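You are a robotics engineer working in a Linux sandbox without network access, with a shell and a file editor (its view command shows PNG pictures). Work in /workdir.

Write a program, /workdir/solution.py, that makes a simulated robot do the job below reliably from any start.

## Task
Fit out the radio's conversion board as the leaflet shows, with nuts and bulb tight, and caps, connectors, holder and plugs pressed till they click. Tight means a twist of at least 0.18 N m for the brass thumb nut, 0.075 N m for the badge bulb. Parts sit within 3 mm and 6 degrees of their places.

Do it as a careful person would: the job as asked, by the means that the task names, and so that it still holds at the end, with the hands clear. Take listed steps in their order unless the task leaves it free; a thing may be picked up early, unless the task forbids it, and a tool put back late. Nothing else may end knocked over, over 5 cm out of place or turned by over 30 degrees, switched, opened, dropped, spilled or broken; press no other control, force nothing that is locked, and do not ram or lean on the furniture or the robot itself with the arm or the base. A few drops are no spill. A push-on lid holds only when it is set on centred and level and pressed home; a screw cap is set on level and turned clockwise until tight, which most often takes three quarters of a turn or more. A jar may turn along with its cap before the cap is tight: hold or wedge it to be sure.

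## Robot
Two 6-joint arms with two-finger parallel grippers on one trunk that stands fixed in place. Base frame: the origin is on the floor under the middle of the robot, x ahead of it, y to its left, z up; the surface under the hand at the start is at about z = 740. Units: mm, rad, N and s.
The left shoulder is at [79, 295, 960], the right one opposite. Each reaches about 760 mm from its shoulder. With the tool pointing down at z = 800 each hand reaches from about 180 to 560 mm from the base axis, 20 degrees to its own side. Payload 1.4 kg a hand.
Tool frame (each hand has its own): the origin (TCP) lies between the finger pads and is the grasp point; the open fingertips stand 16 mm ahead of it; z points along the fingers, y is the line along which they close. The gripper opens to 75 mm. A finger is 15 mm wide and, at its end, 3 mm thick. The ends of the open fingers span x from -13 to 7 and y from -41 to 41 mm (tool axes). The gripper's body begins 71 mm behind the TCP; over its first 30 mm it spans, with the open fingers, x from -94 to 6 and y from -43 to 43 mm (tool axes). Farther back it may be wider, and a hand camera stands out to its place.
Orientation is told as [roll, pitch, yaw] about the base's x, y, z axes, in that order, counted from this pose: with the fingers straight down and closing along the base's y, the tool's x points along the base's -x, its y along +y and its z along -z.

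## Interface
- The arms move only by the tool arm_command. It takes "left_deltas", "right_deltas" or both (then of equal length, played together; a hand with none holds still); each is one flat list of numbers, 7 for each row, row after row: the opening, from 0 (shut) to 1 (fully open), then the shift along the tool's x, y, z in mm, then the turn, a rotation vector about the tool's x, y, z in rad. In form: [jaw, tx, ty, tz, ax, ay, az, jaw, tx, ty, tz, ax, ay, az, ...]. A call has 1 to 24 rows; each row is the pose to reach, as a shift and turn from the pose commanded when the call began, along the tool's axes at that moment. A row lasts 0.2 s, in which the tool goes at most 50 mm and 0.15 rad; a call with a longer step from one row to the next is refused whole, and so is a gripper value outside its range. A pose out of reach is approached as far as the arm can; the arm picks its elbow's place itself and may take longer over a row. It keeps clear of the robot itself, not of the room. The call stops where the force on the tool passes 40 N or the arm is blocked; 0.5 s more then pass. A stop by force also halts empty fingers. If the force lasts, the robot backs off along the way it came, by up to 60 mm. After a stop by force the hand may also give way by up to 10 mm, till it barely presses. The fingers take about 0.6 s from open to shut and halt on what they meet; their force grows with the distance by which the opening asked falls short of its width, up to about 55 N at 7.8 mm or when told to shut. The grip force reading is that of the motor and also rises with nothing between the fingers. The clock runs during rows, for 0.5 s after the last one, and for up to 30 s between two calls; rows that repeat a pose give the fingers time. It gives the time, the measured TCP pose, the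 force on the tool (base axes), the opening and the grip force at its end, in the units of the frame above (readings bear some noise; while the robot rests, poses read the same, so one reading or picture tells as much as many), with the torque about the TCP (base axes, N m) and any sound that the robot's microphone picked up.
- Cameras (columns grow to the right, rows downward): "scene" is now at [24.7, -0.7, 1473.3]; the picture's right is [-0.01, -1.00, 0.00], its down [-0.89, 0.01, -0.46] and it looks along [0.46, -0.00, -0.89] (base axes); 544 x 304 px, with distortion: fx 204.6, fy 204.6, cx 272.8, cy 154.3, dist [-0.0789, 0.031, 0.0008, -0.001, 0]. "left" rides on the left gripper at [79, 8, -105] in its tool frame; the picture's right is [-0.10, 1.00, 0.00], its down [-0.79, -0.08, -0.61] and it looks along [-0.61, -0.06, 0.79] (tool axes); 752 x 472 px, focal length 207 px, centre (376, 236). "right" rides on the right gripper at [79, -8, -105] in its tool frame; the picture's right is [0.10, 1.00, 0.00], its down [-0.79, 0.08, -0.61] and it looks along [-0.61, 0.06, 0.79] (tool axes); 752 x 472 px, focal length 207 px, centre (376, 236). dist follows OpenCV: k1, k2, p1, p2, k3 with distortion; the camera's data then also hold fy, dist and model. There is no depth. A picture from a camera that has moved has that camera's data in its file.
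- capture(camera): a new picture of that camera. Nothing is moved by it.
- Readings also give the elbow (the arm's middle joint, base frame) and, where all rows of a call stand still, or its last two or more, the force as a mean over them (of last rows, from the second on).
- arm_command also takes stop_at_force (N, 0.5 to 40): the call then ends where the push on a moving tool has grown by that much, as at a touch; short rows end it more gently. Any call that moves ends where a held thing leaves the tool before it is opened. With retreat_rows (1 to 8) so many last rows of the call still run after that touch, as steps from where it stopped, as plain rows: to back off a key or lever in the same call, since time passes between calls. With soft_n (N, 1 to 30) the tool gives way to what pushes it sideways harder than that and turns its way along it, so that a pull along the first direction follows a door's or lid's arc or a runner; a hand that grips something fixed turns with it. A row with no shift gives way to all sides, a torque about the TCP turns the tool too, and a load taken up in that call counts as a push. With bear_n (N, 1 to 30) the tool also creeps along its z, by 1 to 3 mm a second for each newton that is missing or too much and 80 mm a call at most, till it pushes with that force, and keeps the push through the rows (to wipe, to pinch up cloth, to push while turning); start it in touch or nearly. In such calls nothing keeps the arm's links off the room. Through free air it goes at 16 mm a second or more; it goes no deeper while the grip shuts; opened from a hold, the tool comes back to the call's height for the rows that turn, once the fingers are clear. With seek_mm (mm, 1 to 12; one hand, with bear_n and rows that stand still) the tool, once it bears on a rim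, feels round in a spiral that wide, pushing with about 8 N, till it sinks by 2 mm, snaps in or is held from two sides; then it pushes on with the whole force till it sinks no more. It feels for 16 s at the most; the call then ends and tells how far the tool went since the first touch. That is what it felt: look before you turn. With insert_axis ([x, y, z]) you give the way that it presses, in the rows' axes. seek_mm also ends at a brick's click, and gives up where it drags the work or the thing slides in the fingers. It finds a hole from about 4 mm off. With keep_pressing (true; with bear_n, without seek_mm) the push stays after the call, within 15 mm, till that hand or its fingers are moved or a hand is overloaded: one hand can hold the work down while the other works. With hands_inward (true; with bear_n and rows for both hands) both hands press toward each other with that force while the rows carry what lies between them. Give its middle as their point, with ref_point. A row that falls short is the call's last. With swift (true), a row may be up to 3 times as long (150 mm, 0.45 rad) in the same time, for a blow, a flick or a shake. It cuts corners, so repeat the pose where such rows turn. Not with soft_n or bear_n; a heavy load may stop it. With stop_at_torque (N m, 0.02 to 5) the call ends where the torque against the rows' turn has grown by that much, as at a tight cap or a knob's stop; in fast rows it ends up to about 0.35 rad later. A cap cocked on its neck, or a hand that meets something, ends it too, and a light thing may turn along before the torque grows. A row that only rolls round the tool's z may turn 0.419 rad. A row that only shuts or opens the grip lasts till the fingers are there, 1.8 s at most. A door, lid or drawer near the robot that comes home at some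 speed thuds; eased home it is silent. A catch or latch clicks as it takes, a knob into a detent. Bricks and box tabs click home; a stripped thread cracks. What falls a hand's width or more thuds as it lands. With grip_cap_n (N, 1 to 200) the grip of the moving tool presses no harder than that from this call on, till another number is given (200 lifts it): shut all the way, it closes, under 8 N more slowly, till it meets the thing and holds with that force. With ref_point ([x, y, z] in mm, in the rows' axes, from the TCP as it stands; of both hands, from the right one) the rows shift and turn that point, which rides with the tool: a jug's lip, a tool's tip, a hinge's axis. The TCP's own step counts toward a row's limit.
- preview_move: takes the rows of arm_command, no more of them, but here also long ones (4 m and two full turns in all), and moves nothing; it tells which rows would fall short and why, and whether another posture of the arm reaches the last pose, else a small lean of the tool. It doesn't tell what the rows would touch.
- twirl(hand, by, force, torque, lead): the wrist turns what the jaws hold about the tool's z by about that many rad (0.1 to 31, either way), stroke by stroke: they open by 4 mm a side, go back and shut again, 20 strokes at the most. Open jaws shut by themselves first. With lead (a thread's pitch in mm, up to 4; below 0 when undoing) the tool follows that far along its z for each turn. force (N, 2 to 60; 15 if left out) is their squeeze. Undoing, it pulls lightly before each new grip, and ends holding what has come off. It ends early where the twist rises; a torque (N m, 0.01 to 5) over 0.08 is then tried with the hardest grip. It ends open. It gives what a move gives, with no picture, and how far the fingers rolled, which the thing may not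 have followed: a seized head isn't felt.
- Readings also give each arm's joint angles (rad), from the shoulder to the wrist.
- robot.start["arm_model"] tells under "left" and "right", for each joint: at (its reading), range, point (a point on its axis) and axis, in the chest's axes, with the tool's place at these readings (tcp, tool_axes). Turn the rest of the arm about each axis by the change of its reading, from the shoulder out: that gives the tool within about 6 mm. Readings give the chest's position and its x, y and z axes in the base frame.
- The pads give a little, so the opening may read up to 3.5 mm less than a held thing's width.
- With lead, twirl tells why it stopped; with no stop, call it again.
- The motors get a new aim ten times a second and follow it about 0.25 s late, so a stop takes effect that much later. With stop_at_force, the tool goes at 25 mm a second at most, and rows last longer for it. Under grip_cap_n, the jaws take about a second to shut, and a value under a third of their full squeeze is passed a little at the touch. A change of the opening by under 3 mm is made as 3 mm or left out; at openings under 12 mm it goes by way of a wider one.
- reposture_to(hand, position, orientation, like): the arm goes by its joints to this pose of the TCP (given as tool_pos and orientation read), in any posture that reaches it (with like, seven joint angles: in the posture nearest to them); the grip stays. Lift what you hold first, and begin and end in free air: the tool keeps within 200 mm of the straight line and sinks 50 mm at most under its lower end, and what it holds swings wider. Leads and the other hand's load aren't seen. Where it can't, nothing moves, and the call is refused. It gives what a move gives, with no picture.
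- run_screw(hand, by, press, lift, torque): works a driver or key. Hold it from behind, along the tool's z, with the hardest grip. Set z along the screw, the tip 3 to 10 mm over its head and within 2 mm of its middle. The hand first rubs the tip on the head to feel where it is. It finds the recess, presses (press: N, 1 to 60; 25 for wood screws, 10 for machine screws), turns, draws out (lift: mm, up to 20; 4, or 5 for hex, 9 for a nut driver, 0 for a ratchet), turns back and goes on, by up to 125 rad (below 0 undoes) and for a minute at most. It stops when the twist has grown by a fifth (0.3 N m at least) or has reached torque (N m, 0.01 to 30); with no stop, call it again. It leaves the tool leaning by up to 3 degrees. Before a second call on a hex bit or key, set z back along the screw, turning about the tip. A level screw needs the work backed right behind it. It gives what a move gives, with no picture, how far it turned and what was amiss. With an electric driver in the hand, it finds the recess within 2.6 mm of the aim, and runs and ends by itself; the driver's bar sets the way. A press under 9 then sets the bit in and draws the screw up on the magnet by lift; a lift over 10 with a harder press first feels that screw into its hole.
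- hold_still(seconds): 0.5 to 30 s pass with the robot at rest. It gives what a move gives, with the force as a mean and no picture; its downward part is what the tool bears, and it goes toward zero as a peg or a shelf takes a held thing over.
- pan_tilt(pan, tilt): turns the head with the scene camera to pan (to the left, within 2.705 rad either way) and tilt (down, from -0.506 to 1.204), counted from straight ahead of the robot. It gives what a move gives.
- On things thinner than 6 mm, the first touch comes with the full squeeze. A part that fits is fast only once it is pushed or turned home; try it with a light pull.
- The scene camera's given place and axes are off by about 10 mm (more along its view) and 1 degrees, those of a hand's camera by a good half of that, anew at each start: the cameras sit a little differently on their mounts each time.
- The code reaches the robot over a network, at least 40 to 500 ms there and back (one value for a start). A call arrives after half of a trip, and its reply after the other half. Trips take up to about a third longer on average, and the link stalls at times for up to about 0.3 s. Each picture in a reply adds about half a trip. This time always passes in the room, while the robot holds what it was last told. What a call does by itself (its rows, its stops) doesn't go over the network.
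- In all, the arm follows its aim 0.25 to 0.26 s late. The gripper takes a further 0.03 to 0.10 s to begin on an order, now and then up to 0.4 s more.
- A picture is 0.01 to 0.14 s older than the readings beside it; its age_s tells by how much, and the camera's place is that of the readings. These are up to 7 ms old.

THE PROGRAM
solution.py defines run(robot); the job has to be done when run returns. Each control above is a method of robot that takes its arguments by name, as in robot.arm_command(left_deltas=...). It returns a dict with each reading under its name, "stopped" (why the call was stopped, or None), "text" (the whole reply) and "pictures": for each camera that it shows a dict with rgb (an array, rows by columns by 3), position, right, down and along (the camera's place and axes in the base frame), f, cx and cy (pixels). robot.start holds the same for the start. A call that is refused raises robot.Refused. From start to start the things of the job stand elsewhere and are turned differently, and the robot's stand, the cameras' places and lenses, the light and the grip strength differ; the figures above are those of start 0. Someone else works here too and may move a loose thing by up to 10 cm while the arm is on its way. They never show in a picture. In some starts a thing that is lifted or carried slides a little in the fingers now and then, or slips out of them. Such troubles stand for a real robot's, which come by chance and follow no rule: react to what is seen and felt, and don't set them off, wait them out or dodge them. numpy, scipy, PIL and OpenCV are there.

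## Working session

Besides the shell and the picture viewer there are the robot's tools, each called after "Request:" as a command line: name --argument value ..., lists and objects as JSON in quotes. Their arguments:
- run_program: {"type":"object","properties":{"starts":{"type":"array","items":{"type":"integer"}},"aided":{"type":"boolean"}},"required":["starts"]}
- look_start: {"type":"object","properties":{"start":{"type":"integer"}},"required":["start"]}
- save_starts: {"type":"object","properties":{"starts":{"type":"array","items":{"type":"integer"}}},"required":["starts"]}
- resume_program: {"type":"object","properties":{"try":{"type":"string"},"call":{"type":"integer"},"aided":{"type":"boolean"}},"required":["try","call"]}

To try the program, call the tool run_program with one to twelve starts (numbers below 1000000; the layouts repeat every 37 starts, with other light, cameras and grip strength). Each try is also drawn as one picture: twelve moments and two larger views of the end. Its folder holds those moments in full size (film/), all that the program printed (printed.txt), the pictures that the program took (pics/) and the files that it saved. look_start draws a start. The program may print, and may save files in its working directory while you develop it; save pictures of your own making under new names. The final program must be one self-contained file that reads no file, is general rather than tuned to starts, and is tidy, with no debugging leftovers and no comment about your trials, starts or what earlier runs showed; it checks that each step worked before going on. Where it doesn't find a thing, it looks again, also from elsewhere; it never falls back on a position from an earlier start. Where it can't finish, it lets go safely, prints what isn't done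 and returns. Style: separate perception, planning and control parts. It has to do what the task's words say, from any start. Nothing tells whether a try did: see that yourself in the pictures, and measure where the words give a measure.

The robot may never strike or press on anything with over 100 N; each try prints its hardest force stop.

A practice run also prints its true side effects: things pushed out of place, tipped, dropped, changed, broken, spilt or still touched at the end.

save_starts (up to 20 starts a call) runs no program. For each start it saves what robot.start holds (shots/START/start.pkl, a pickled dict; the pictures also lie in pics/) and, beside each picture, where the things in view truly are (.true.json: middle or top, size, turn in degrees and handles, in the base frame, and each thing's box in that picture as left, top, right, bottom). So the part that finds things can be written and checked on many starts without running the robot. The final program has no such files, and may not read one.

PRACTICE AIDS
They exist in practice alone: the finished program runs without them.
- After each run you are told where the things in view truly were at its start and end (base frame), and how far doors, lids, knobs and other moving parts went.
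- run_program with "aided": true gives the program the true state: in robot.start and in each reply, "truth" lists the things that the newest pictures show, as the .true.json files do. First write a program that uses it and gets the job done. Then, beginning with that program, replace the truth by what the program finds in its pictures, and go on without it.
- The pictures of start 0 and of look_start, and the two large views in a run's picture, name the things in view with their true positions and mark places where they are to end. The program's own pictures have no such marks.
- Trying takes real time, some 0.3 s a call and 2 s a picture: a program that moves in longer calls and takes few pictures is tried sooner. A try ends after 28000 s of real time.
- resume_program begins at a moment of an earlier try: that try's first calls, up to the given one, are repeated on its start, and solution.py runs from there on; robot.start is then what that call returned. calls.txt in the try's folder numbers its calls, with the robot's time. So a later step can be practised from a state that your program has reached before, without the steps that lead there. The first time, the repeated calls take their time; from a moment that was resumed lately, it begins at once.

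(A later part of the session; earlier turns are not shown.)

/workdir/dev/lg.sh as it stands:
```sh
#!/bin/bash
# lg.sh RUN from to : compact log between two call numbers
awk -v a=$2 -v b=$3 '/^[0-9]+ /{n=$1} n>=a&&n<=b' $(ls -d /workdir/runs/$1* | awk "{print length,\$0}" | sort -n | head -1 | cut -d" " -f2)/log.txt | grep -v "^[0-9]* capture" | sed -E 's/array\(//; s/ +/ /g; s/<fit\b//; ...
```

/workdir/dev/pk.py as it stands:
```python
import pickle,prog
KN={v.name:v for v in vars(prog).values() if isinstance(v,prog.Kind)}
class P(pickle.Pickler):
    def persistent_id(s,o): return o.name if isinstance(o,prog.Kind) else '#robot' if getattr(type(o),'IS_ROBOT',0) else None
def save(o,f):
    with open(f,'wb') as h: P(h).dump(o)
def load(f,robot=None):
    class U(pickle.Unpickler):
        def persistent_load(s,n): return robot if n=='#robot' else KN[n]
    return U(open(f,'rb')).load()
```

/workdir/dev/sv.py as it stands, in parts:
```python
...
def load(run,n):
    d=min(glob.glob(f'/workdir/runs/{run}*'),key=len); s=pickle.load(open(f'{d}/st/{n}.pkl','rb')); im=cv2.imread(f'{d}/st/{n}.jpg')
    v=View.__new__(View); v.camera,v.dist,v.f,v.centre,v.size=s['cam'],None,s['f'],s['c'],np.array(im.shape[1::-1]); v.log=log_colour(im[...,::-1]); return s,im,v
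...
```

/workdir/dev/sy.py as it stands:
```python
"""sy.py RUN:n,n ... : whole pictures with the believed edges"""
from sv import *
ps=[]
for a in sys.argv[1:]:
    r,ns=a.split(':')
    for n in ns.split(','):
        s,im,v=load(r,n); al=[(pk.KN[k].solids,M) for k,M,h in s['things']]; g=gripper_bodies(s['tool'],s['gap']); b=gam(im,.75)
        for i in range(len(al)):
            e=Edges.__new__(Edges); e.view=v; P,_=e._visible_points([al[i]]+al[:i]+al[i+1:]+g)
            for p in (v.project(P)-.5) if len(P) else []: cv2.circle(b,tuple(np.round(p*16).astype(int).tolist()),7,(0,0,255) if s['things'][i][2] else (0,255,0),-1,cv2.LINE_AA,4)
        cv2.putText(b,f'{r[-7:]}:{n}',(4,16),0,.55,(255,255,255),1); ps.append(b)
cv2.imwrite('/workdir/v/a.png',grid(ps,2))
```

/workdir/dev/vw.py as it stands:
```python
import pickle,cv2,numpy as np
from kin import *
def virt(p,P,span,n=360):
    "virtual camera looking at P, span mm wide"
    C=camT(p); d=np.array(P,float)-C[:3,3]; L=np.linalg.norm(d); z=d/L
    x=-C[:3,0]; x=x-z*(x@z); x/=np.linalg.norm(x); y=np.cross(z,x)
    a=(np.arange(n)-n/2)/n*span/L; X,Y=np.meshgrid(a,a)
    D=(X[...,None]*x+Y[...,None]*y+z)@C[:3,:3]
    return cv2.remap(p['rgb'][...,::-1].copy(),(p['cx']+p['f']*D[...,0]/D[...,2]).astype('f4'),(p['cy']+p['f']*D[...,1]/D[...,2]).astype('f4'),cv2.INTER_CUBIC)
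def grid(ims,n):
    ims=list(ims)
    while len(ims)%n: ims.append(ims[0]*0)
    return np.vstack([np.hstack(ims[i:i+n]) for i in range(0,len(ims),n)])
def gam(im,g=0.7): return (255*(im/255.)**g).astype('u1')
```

```bash
cd /workdir && dev/lg.sh 035_start5 535 604 170 | grep -v "follow<\|travel" | head -90; cd dev && python sy.py 035_start5:534,537,540,546 
```

```text
 fit board 140 0.69 1 [0.6 -1.6 0.1 -0. -0. -0.2]
 fit power supply 208 0.62 1 [-0. -0.1 0.6 0.7 0.5 0.3]
 fit power supply 208 0.62 1 [-0. -0.1 0.6 0.7 0.5 0.3]
 RESTS [-0.08 -0.1 0.48 -0.5 0.68 0.29] TRUE-err [1.4 -1.5 -0.6] tilt 0 (1) dyaw -0
CHECKPOINT 535
STEP clear_cord 11 power supply
 fit board 268 0.55 1 [1. 0.9 0. 0. -0.1 0. ]
 LEG plug [591. 55. 746.] left yaw -0 tilt 30 askew 50.3 lean 0.00 axis [-0. -0.67 -0.74]
 fit board 348 0.82 2 [-0.3 0.3 0.2 0. 0.1 0.2]
 fit board 347 0.82 1 [-0. -0. 0. 0. 0. 0.]
 TROUBLE the plug is not where it was
541 850s l open<recover<do 1 [574.2 48.8 788.4] F [-4.74 2.43 0.96]  gap 57.0 0.0
542 851s l glide<recover<do 3 [574.1 50.1 800.4] F [3.3 -0.6 -1.9]  gap 57.0 0.1
 fit board 204 0.68 3 [-0.7 -0.9 -0.1 0. -0.2 -0.3]
 LEG plug [591. 54. 746.] left yaw -8 tilt 31 askew 62.65 lean -0.24 axis [0.24 -0.52 -0.82]
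 fit board 424 0.74 2 [0.2 0.6 0.4 -0. -0. 0.2]
 fit board 424 0.75 1 [-0. 0. 0. 0. -0. 0.]
 TROUBLE the plug is not where it was
547 865s l open<recover<do 1 [575.4 50.3 789.5] F [0.05 -0.31 1.2 ]  gap 70.0 0.0
548 867s l glide<recover<do 4 [576.3 50.1 810.3] F [3.5 -0.5 -1.8]  gap 70.0 0.0
 LEG power supply [536. 50. 771.] left yaw 90 tilt -15 -> yaw 90 tilt -15 final lean 0.00 width 43
 fit board 435 0.61 1 [-0.4 -1.2 -0.1 0. -0.1 -0.1]
 fit power supply 249 0.57 12 [-1.3 -0.8 2. 0.1 -0.1 -0.3]
 fit power supply 250 0.63 2 [-1.1 1.1 -0.7 -0.2 -0. -0.3]
551 873s l glide<pick<fetch 3 [530.2 73.7 801.2] F [-7.9 1.8 2. ]  gap 57.0 0.0
552 874s l glide<pick<fetch 3 [529.6 74.1 787. ] F [-3.6 1.1 0.8]  gap 57.0 0.2
 fit board 305 0.65 2 [-0.6 0.5 0.2 0. 0.1 -0. ]
 fit power supply 262 0.62 6 [0.4 0. -1.1 -0. 0.1 -0.1]
554 877s l close<pick<fetch 2 [530.2 72.5 786.9] F [0.76 0.04 1.77]  gap 42.8 56.7
555 878s l glide<rise<pick 3 [527.4 74.7 804.9] F [-0.2 -0.9 -3.8]  gap 42.8 57.0
 at [-3.2 -2.5 17.7 -0.6 0.7 -0.1]
 fit power supply 245 0.72 1 [0.1 0.4 -0.3 -0.8 0.2 0.1]
 LEAD IN
 fit board 332 0.91 3 [1.6 0.1 1.3 -0. -0.2 -0. ]
 fit power supply 245 0.71 0 [0.1 0.1 -0.3 -0.1 0. 0.1]
560 885s l glide<come_over 5 [531. 72.2 808.3] F [-5.3 0.9 -1.1]  gap 42.8 57.0
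 at [0.6 -0.3 20.1 0.1 0.1 -0.2]
 fit board 285 0.88 3 [-1.3 -0.9 -0.2 0. 0.1 -0.2]
 fit amplifier 646 0.64 1 [-0.3 0.1 -0.5 0.1 -0.1 -0.1]
 fit power supply 245 0.73 0 [0.1 0. -0.2 -0.2 0. -0.1]
 seen [-0.3 0.8 20.3 0.1 -0.1 -0.1] slid [-0.4 1.3 0.8] sd [0.2 0.2] TRUE-err [2.9 -0.3 0.6] tilt 1 (0) dyaw 0
562 887s l glide 4 [530.5 70.7 798.4] F [-0.2 0.6 0.4]  gap 42.8 56.6
 at [-0.4 1. 10.5 0.3 -0.1 0.1]
 fit board 295 0.71 1 [0.1 -0. -0.1 0. -0. 0.1]
 fit amplifier 679 0.63 2 [-0.2 0.1 -0.5 0.1 0. -0. ]
 fit power supply 245 0.70 0 [0.1 0.1 -0.3 0.1 0.1 0. ]
 seen [-0.4 1. 10.6 0.2 -0.1 0.1] slid [-0.4 1.3 0.8] sd [0.2 0.2] TRUE-err [2.9 -0.4 0.3] tilt 1 (0) dyaw -0
564 889s l settle 4 [530.9 71.4 796.8] F [-2.3 0.8 -0.5]  gap 42.8 56.4
 at [-0.2 0.9 9. 0.1 -0.1 0. ]
565 891s l glide 4 [529.7 70.6 787.1] F [-3.3 1.2 0.7]  gap 42.8 56.8
 at [1.3 -0.9 -0.5 -0.1 -0.6 -0.1]
 fit board 298 0.68 2 [-1.7 -1.9 -0.1 0.1 -0.1 -0.3]
 fit amplifier 724 0.62 2 [0. 0.1 -0.3 0.1 0.1 -0. ]
 fit power supply 245 0.70 0 [0.1 -0. -0.3 0. 0.1 0. ]
 seen [-0.8 0.5 -0.4 -0.2 -0.6 0.2] slid [-0.4 1.4 0.7] sd [0.2 0.2] TRUE-err [2.5 -1. 0.4] tilt 0 (1) dyaw -0
567 892s l open<let_go 1 [532.3 70. 787.5] F [1.38 0.1 1.06]  gap 51.8 0.1
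568 894s l glide<withdraw<let_go 4 [534. 73.6 817.6] F [4.2 -2.1 -1.4]  gap 51.8 0.1
 fit board 427 0.64 7 [1.6 1.3 0.9 -0. -0.1 0.3]
 fit power supply 249 0.60 5 [-0.8 0.6 -0.2 -2. 0.2 0.2]
 fit power supply 249 0.60 5 [-0.8 0.6 -0.2 -2. 0.2 0.2]
 fit board 90 0.42 2 [1.5 -1.6 0.2 0. -0.1 -0.3]
 fit board 89 0.32 1 [0.3 -1.9 0.3 0. -0.1 -0.1]
 fit board 239 0.16 2 [40.8 27.1 0.8 0.1 -0.1 -6. ]
 fit board 90 0.42 2 [1.5 -1.6 0.2 0. -0.1 -0.3]
 fit power supply 185 0.84 1 [-0.1 0.7 -0. -0. 0.7 0.4]
 RESTS [-0.48 -0.31 0.15 -0.63 -0.02 0.35] TRUE-err [2. -1.3 -0.2] tilt 0 (1) dyaw -0
 fit board 231 0.64 1 [0.1 0.5 -0.1 0. -0.1 -0. ]
 LEG plug [599. 73. 746.] left yaw 44 tilt 21 askew 25.6 lean -0.26 axis [0.26 -0.97 0.03]
 fit board 230 0.54 1 [0.9 1. -0.2 -0. -0. 0.2]
 fit plug 23 0.57 2 [-0.1 0.7 -0.5 -0.1 0.1 0.3]
 fit plug 23 0.61 0 [-0.7 0.6 -0.1 -0. 0. 0.2]
578 918s l glide<pick<clear_cord 3 [585.9 68.4 775.2] F [-8.6 4.2 2.8]  gap 25.7 0.0
579 919s l glide<pick<clear_cord 3 [590.2 66.9 767.4] F [-7.6 3.4 10.6]  gap 25.6 0.1
 fit board 188 0.49 4 [-1.4 -0.6 -0.3 0.1 0.1 -0.1]
581 921s l settle<pick<clear_cord 4 [590.4 66.3 767.8] F [-2.9 1.4 8.9]  gap 25.6 0.0
582 922s l settle<pick<clear_cord 4 [590.2 66.6 767.9] F [-0.4 -0.2 8.3]  gap 25.6 0.1
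583 924s l settle<pick<clear_cord 4 [590.2 66.8 768.7] F [0.2 0.4 5.7]  gap 25.6 0.1
584 925s l settle<pick<clear_cord 4 [589.9 66.8 767. ] F [-5.7 2.5 10.8]  gap 25.6 0.1
 TROUBLE the fingers do not get down round the plug
585 926s l open<recover<do 1 [591.9 65.3 768.2] F [-3.54 1.55 10.01]  gap 32.3 0.1
586 928s l glide<recover<do 6 [587.7 67.6 800.6] F [0.5 -0.3 -2.1]  gap 32.6 0.0
 LEG plug [598. 74. 746.] right yaw 41 tilt 43 askew 25.6 lean 0.20 axis [-0.2 -0.98 -0.04]
 TROUBLE the plug is not where it was
590 943s r open<recover<do 1 [584.8 58.4 783.4] F [-5.97 -3.3 1.22]  gap 32.9 0.1
591 944s r glide<recover<do 4 [585.7 58.3 802.1] F [0.4 0.9 -2.7]  gap 32.9 0.0
 fit board 274 0.65 1 [0.8 1. -0. 0. -0.1 0.1]
 LEG plug [605. 75. 746.] left yaw -94 tilt 43 askew 37.95 lean 0.20 axis [-0.2 0.65 -0.73]
 fit board 375 0.78 3 [-0.3 -0.1 0.4 -0.2 -0. -0.2]
 fit plug 49 0.36 1 [0.3 -0.6 -0. -0.1 0.1 1.1]
 fit plug 47 0.37 3 [0.1 -2.5 0.3 -0.1 0. 10.8]Traceback (most recent call last):
  File "/workdir/dev/sy.py", line 7, in <module>
    s,im,v=load(r,n); al=[(pk.KN[k].solids,M) for k,M,h in s['things']]; g=gripper_bodies(s['tool'],s['gap']); b=gam(im,.75)
           ~~~~^^^^^
  File "/workdir/dev/sv.py", line 7, in load
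    d=min(glob.glob(f'/workdir/runs/{run}*'),key=len); s=pickle.load(open(f'{d}/st/{n}.pkl','rb')); im=cv2.imread(f'{d}/st/{n}.jpg')
                                                                     ~~~~^^^^^^^^^^^^^^^^^^^^^^^^
FileNotFoundError: [Errno 2] No such file or directory: '/workdir/runs/035_start5/st/534.pkl'
```

View /workdir/v/a.png

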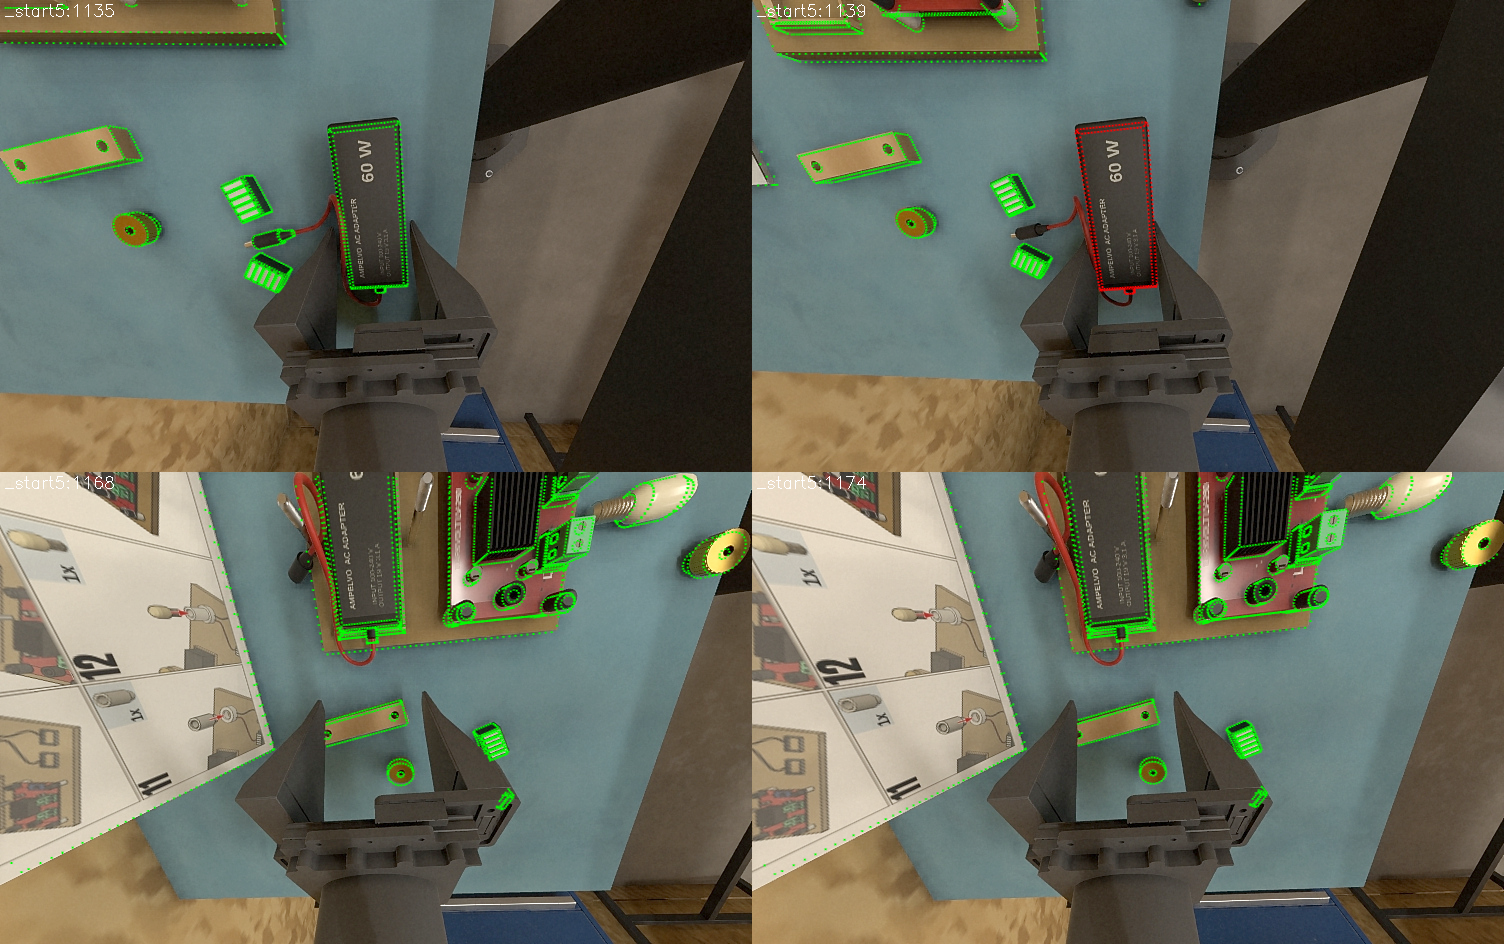

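```bash
cd /workdir && ls runs/035_start5/st | grep jpg | sed 's/.jpg//' | sort -n | awk '$1>=454 && $1<=604' | tr '\n' ' '; dev/lg.sh 035_start5 454 535 150 | grep -E "LEG|LEAD|TROUBLE|SLID|follow|close|open"; cd dev && python sy.py 035_start5:457,515,522,535,537,539
```

```text
454 456 459 462 467 469 471 473 475 477 479 483 485 487 489 491 495 497 500 503 505 510 513 516 520 523 525 527 529 532 535 538 540 544 546 550 553 556 559 561 563 566 569 572 575 577 580 589 594 597 602  LEG power supply [646. 282. 756.] left yaw 64 tilt 44 askew 75.0 lean -0.10 axis [0.26 0.96 -0.1 ]
460 688s l close<pick<fetch 2 [646.3 308.4 761.2] F [-3.93 0.5 1.62]  gap 43.3 56.3
 TROUBLE move stopped: stopped in row 14 (left hand): the held thing left the tool; the commanded pose is now the measured one
464 695s l open<recover<do 1 [480.4 264.1 837.7] F [0.63 -0.29 -0.27]  gap 20.0 0.1
 LEG power supply [468. 287. 756.] left yaw -6 tilt 30 -> yaw -90 tilt 30 final lean 0.00 width 43
 TROUBLE the power supply is not where it was
480 729s l open<recover<do 1 [431.2 280.8 793.6] F [2.44 -0.09 -0.18]  gap 63.6 0.0
 LEG power supply [476. 272. 756.] left yaw 0 tilt 35 -> yaw -90 tilt 35 final lean 0.00 width 43
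 TROUBLE the power supply is not where it was
492 759s l open<recover<do 1 [439.9 264.9 792.4] F [-0.42 0.23 0.89]  gap 63.5 0.1
 LEG power supply [478. 275. 756.] left yaw -0 tilt -5 -> yaw -90 tilt -5 [325. 235. 740.] width 43
501 782s l close<pick<fetch 2 [474.2 267.2 766.2] F [-5.06 0.37 1.99]  gap 43.8 56.9
508 791s l open<let_go<lay 1 [311.7 232.8 762.5] F [0.15 -0.56 1.77]  gap 51.8 0.1
 LEG power supply [321. 241. 756.] left yaw 91 tilt -25 -> yaw 90 tilt -25 final lean 0.00 width 43
518 810s l close<pick<fetch 2 [317. 264.6 770.7] F [-0.95 -0.54 3.45]  gap 43.2 57.1
 LEAD IN
 SLID
530 825s l open<let_go 1 [531.9 69.8 787.4] F [-5.8 2.03 1.74]  gap 51.2 0.0Traceback (most recent call last):
  File "/workdir/dev/sy.py", line 7, in <module>
    s,im,v=load(r,n); al=[(pk.KN[k].solids,M) for k,M,h in s['things']]; g=gripper_bodies(s['tool'],s['gap']); b=gam(im,.75)
           ~~~~^^^^^
  File "/workdir/dev/sv.py", line 7, in load
    d=min(glob.glob(f'/workdir/runs/{run}*'),key=len); s=pickle.load(open(f'{d}/st/{n}.pkl','rb')); im=cv2.imread(f'{d}/st/{n}.jpg')
                                                                     ~~~~^^^^^^^^^^^^^^^^^^^^^^^^
FileNotFoundError: [Errno 2] No such file or directory: '/workdir/runs/035_start5/st/457.pkl'
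```

```bash
cd /workdir/dev && python sy.py 035_start5:456,513,523,535,538,577
```

```text
(no output)
```

View /workdir/v/a.png

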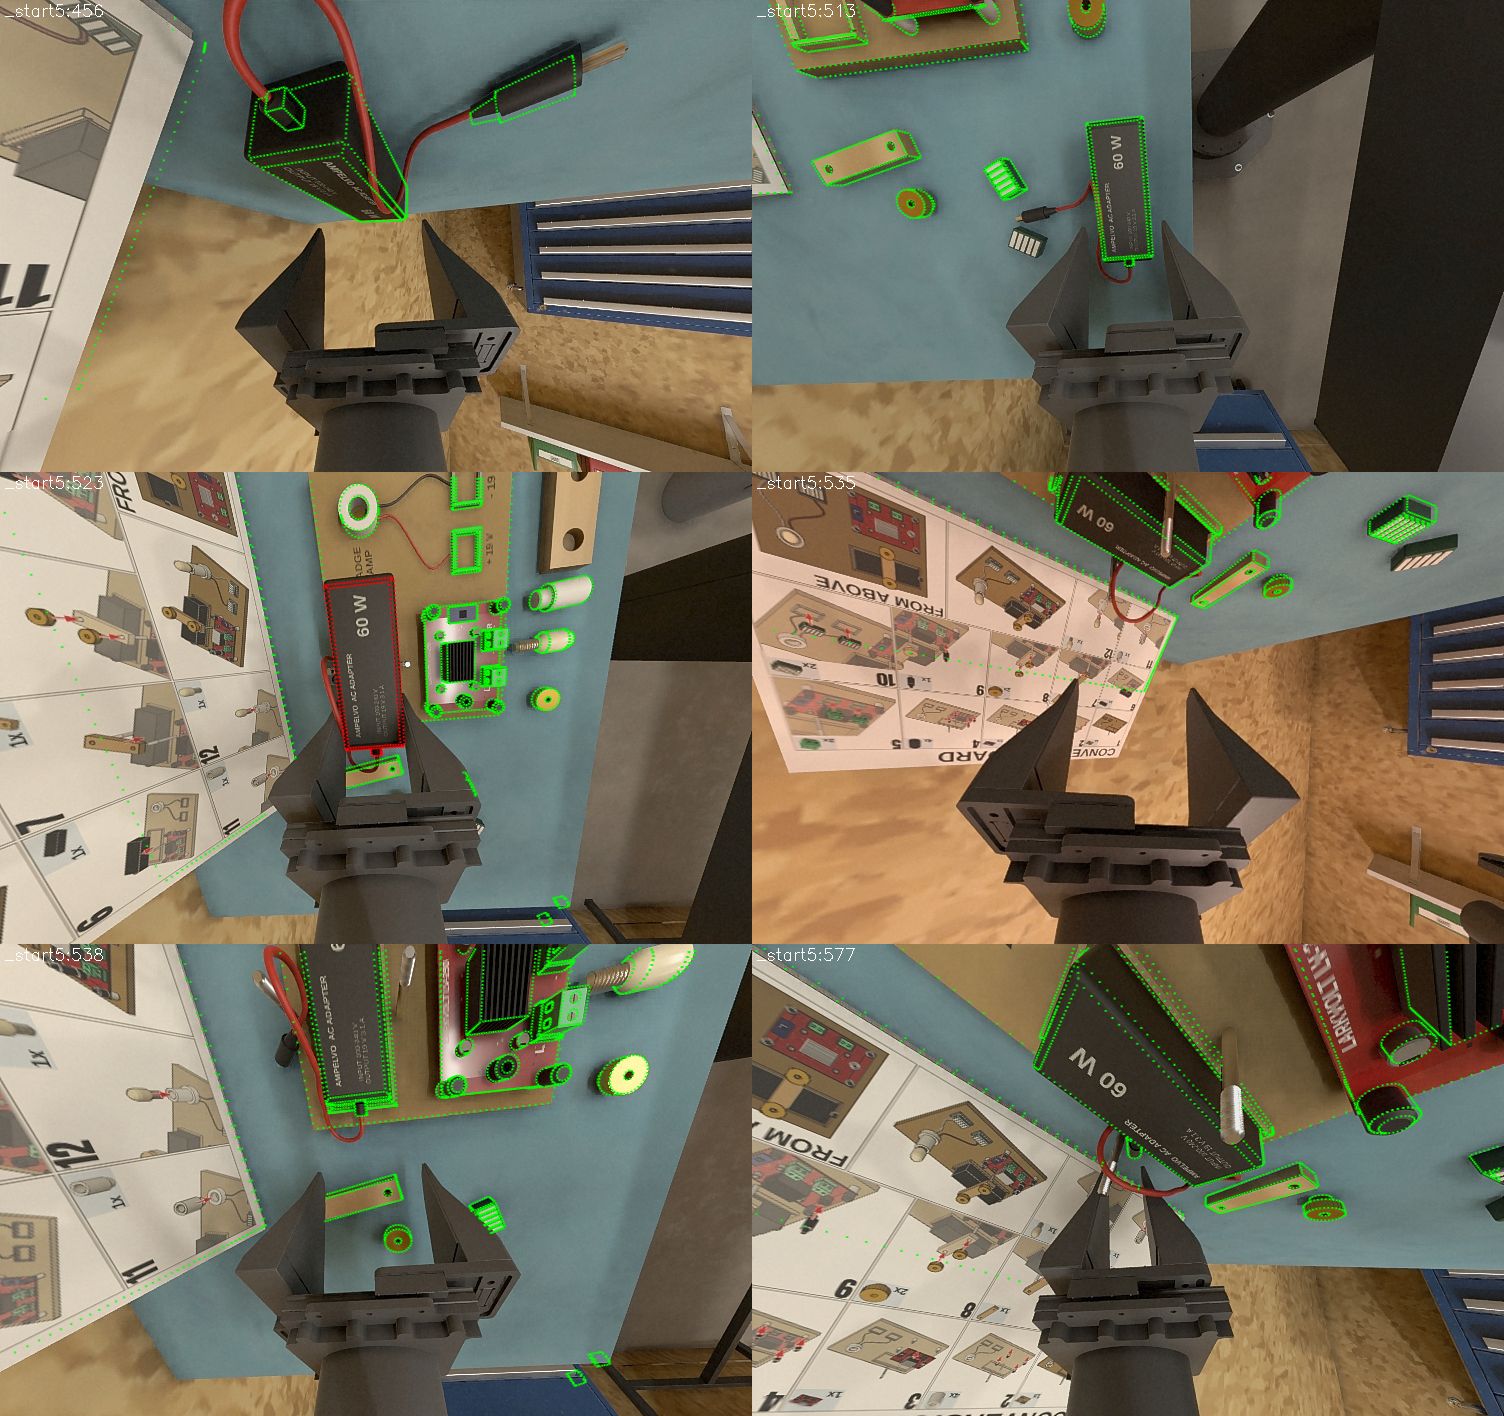

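```bash
cd /workdir && grep -E "clear_cord|^15 plug|FAILED 15" runs/03[0-3]*/sum.txt | cut -c1-200; ls runs/035_start11/st | grep jpg | sed 's/.jpg//' | sort -n | awk '$1>=526 && $1<=645 || $1>=925 && $1<=985' | tr '\n' ' '
```

```text
runs/030_start3/sum.txt:FAILED 15
runs/033_start0/sum.txt:clear_cord 15 plug 1183 s
runs/033_start1/sum.txt:clear_cord 15 plug 596 s
runs/033_start10/sum.txt:clear_cord 15 plug 565 s
runs/033_start11/sum.txt:clear_cord 15 plug 544 s
runs/033_start12/sum.txt:clear_cord 15 plug 570 s
runs/033_start13/sum.txt:clear_cord 15 plug 528 s
runs/033_start17/sum.txt:clear_cord 15 plug 857 s
runs/033_start3/sum.txt:clear_cord 15 plug 638 s H [649: the plug is not held right] l s
runs/033_start5/sum.txt:clear_cord 15 plug 1166 s H [1170: the plug is not where it was] s H [1176: the plug is not where it was] [1208: no plug is to be found] s
runs/033_start5/sum.txt:FAILED 15
runs/033_start8/sum.txt:clear_cord 15 plug 475 s
526 528 532 534 536 538 541 543 545 547 549 552 555 562 564 569 572 576 578 580 582 584 586 588 590 592 594 597 599 601 606 608 610 612 615 618 621 623 625 631 634 636 638 640 642 644 930 934 936 938 940 942 944 946 951 953 955 958 960 962 964 966 970 972 974 976 978 980 984 
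```

```bash
cd /workdir/dev && python sy.py 035_start11:526,552,615,636,644,930
```

```text
(no output)
```

View /workdir/v/a.png

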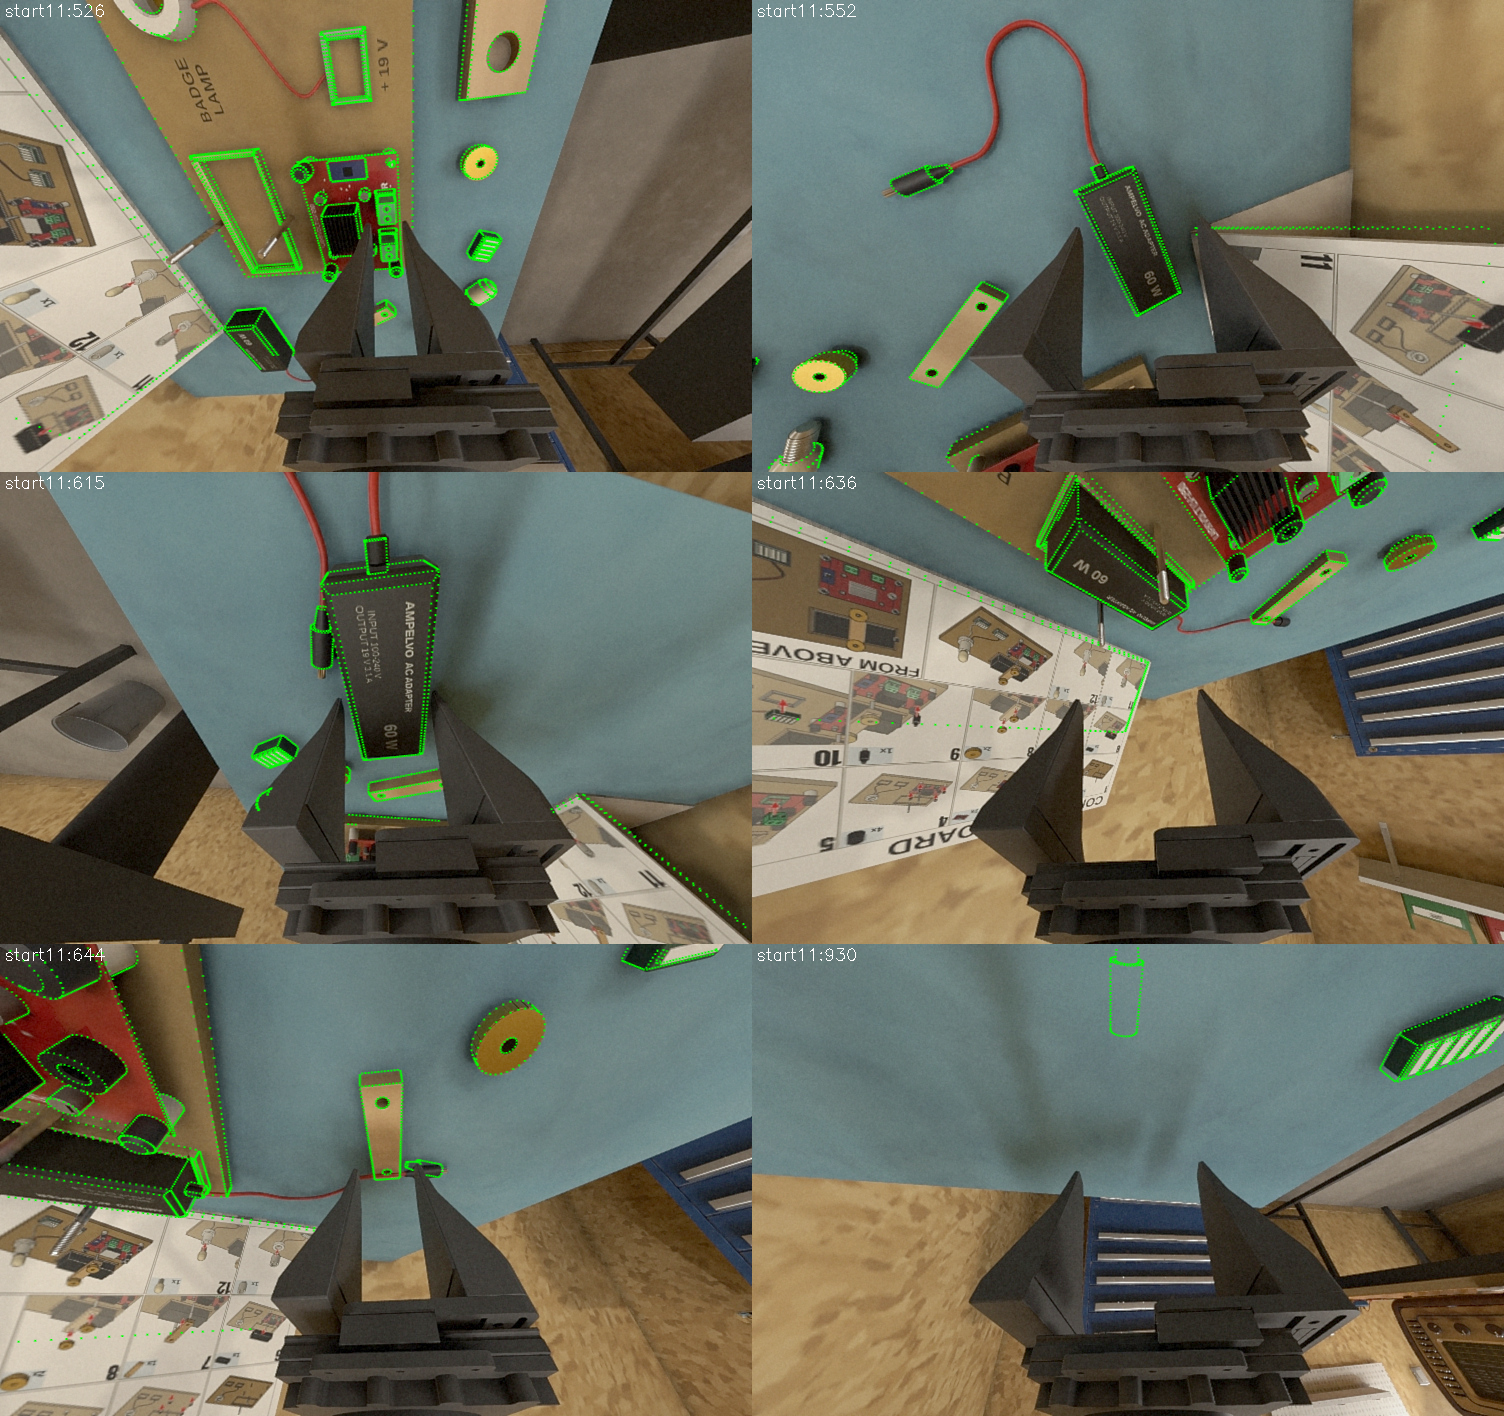

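```bash
cd /workdir/dev && python sy.py 035_start11:934,940,944,946,964,980; ./lg.sh 035_start11 928 985 150 | grep -E "LEG|TROUBLE|fit plug"
```

```text
 TROUBLE the plug is not where it was
 LEG plug [649. 154. 746.] left yaw 12 tilt 43 askew 37.95 lean 0.34 axis [-0.34 -0.39 0.86]
 TROUBLE the plug is not where it was
 LEG plug [648. 157. 746.] left yaw 15 tilt 44 askew 37.95 lean 0.38 axis [-0.38 -0.5 0.78]
 TROUBLE the plug is not where it was
 TROUBLE the plug is not where it was
```

View /workdir/v/a.png

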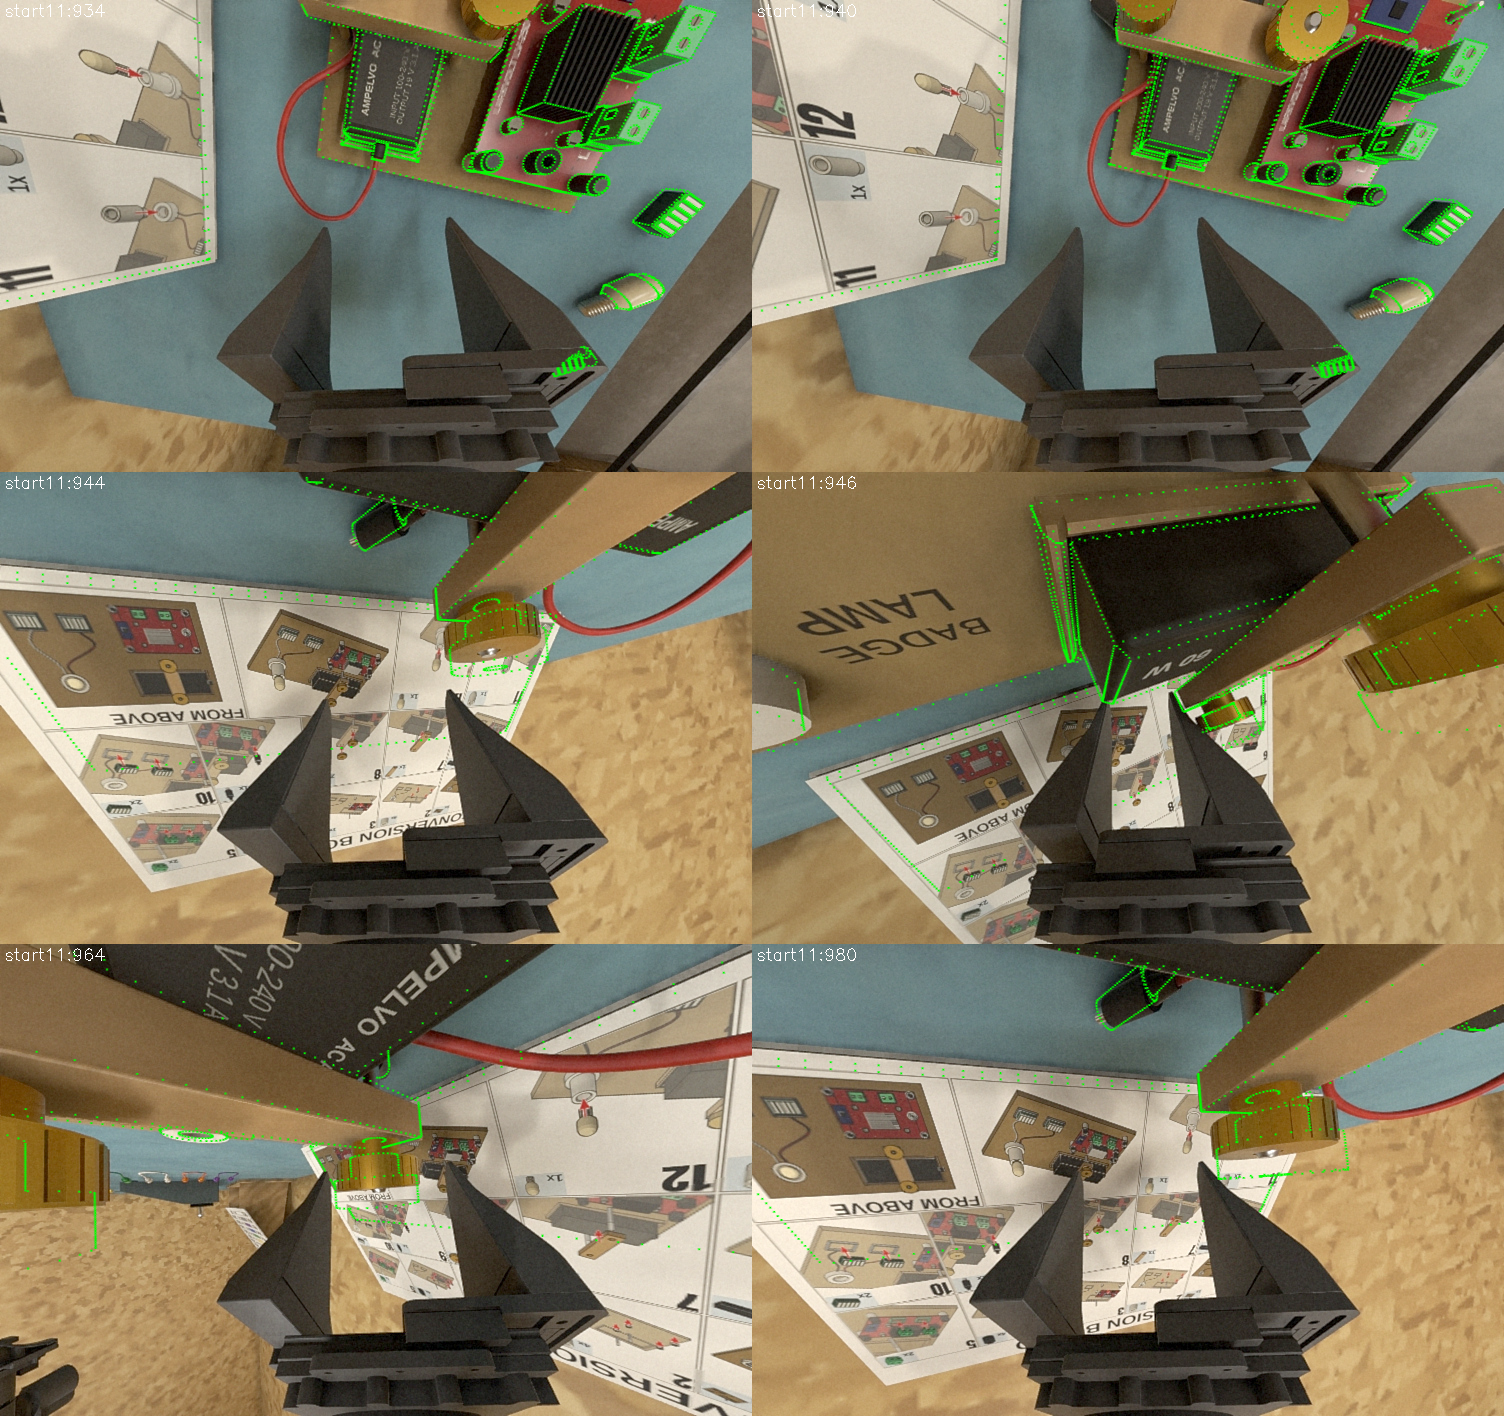

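```bash
cd /workdir/dev && cat sv.py && cat > cz.py <<'E'
"""cz.py RUN n,n,.. [x0 y0 x1 y1] : plain crops"""
from sv import *
r=sys.argv[1]; ps=[]
for a in sys.argv[2:]:
    n,*b=a.split(','); s,im,v=load(r,n); x0,y0,w=map(int,b) if b else (140,0,470)
    c=cv2.resize(gam(im,.6)[y0:y0+w,x0:x0+w],(420,420),interpolation=cv2.INTER_CUBIC); cv2.putText(c,n,(4,16),0,.55,(255,255,255),1); ps.append(c)
cv2.imwrite('/workdir/v/a.png',grid(ps,3))
E
python cz.py 035_start5 459,140,0,400 462,140,0,400 479,140,0,400 497,140,0,400 503,140,0,400 520,220,80,280
```

```text
"""sv.py RUN n n n ... [span] : crops round the TCP, plain and with the believed edges"""
import sys,pickle,glob
from prog import *
from vw import grid,gam
import pk
def load(run,n):
    d=min(glob.glob(f'/workdir/runs/{run}*'),key=len); s=pickle.load(open(f'{d}/st/{n}.pkl','rb')); im=cv2.imread(f'{d}/st/{n}.jpg')
    v=View.__new__(View); v.camera,v.dist,v.f,v.centre,v.size=s['cam'],None,s['f'],s['c'],np.array(im.shape[1::-1]); v.log=log_colour(im[...,::-1]); return s,im,v
def panel(run,n,span=44,size=330,at=None,dots=True):
    s,im,v=load(run,n); bodies=[(pk.KN[k].solids,M) for k,M,h in s['things']]; g=gripper_bodies(s['tool'],s['gap'])
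    c=v.project(apply(s['tool'],(0,0,12)) if at is None else at); z=size/(2*span)
    A=np.array([[-z,0,size/2+z*(c[0]-.5)],[0,-z,size/2+z*(c[1]-.5)]]); a=gam(cv2.warpAffine(im,A,(size,size),flags=cv2.INTER_CUBIC),.7); b=a.copy(); al=bodies+g
    for i in range(len(al)):
        e=Edges.__new__(Edges); e.view=v; P,_=e._visible_points([al[i]]+al[:i]+al[i+1:])
        if len(P):
            for p in (v.project(P)-.5)@A[:,:2].T+A[:,2]: cv2.circle(b,tuple(np.round(p*16).astype(int).tolist()),18,(0,255,255) if i>=len(bodies) else (0,0,255) if s['things'][i][2] else (0,255,0),-1,cv2.LINE_AA,4)
    cv2.putText(a,str(n),(4,16),0,.55,(255,255,255),1); return np.vstack([a,b]) if dots else a
if __name__=='__main__':
    a=sys.argv[2:]; span=[float(x[1:]) for x in a if x[0]=='s'] or [44]; ns=[x for x in a if x.isdigit()]
    cv2.imwrite('/workdir/v/a.png',grid([panel(sys.argv[1],n,span[0],dots='p' not in a) for n in ns],4))
```

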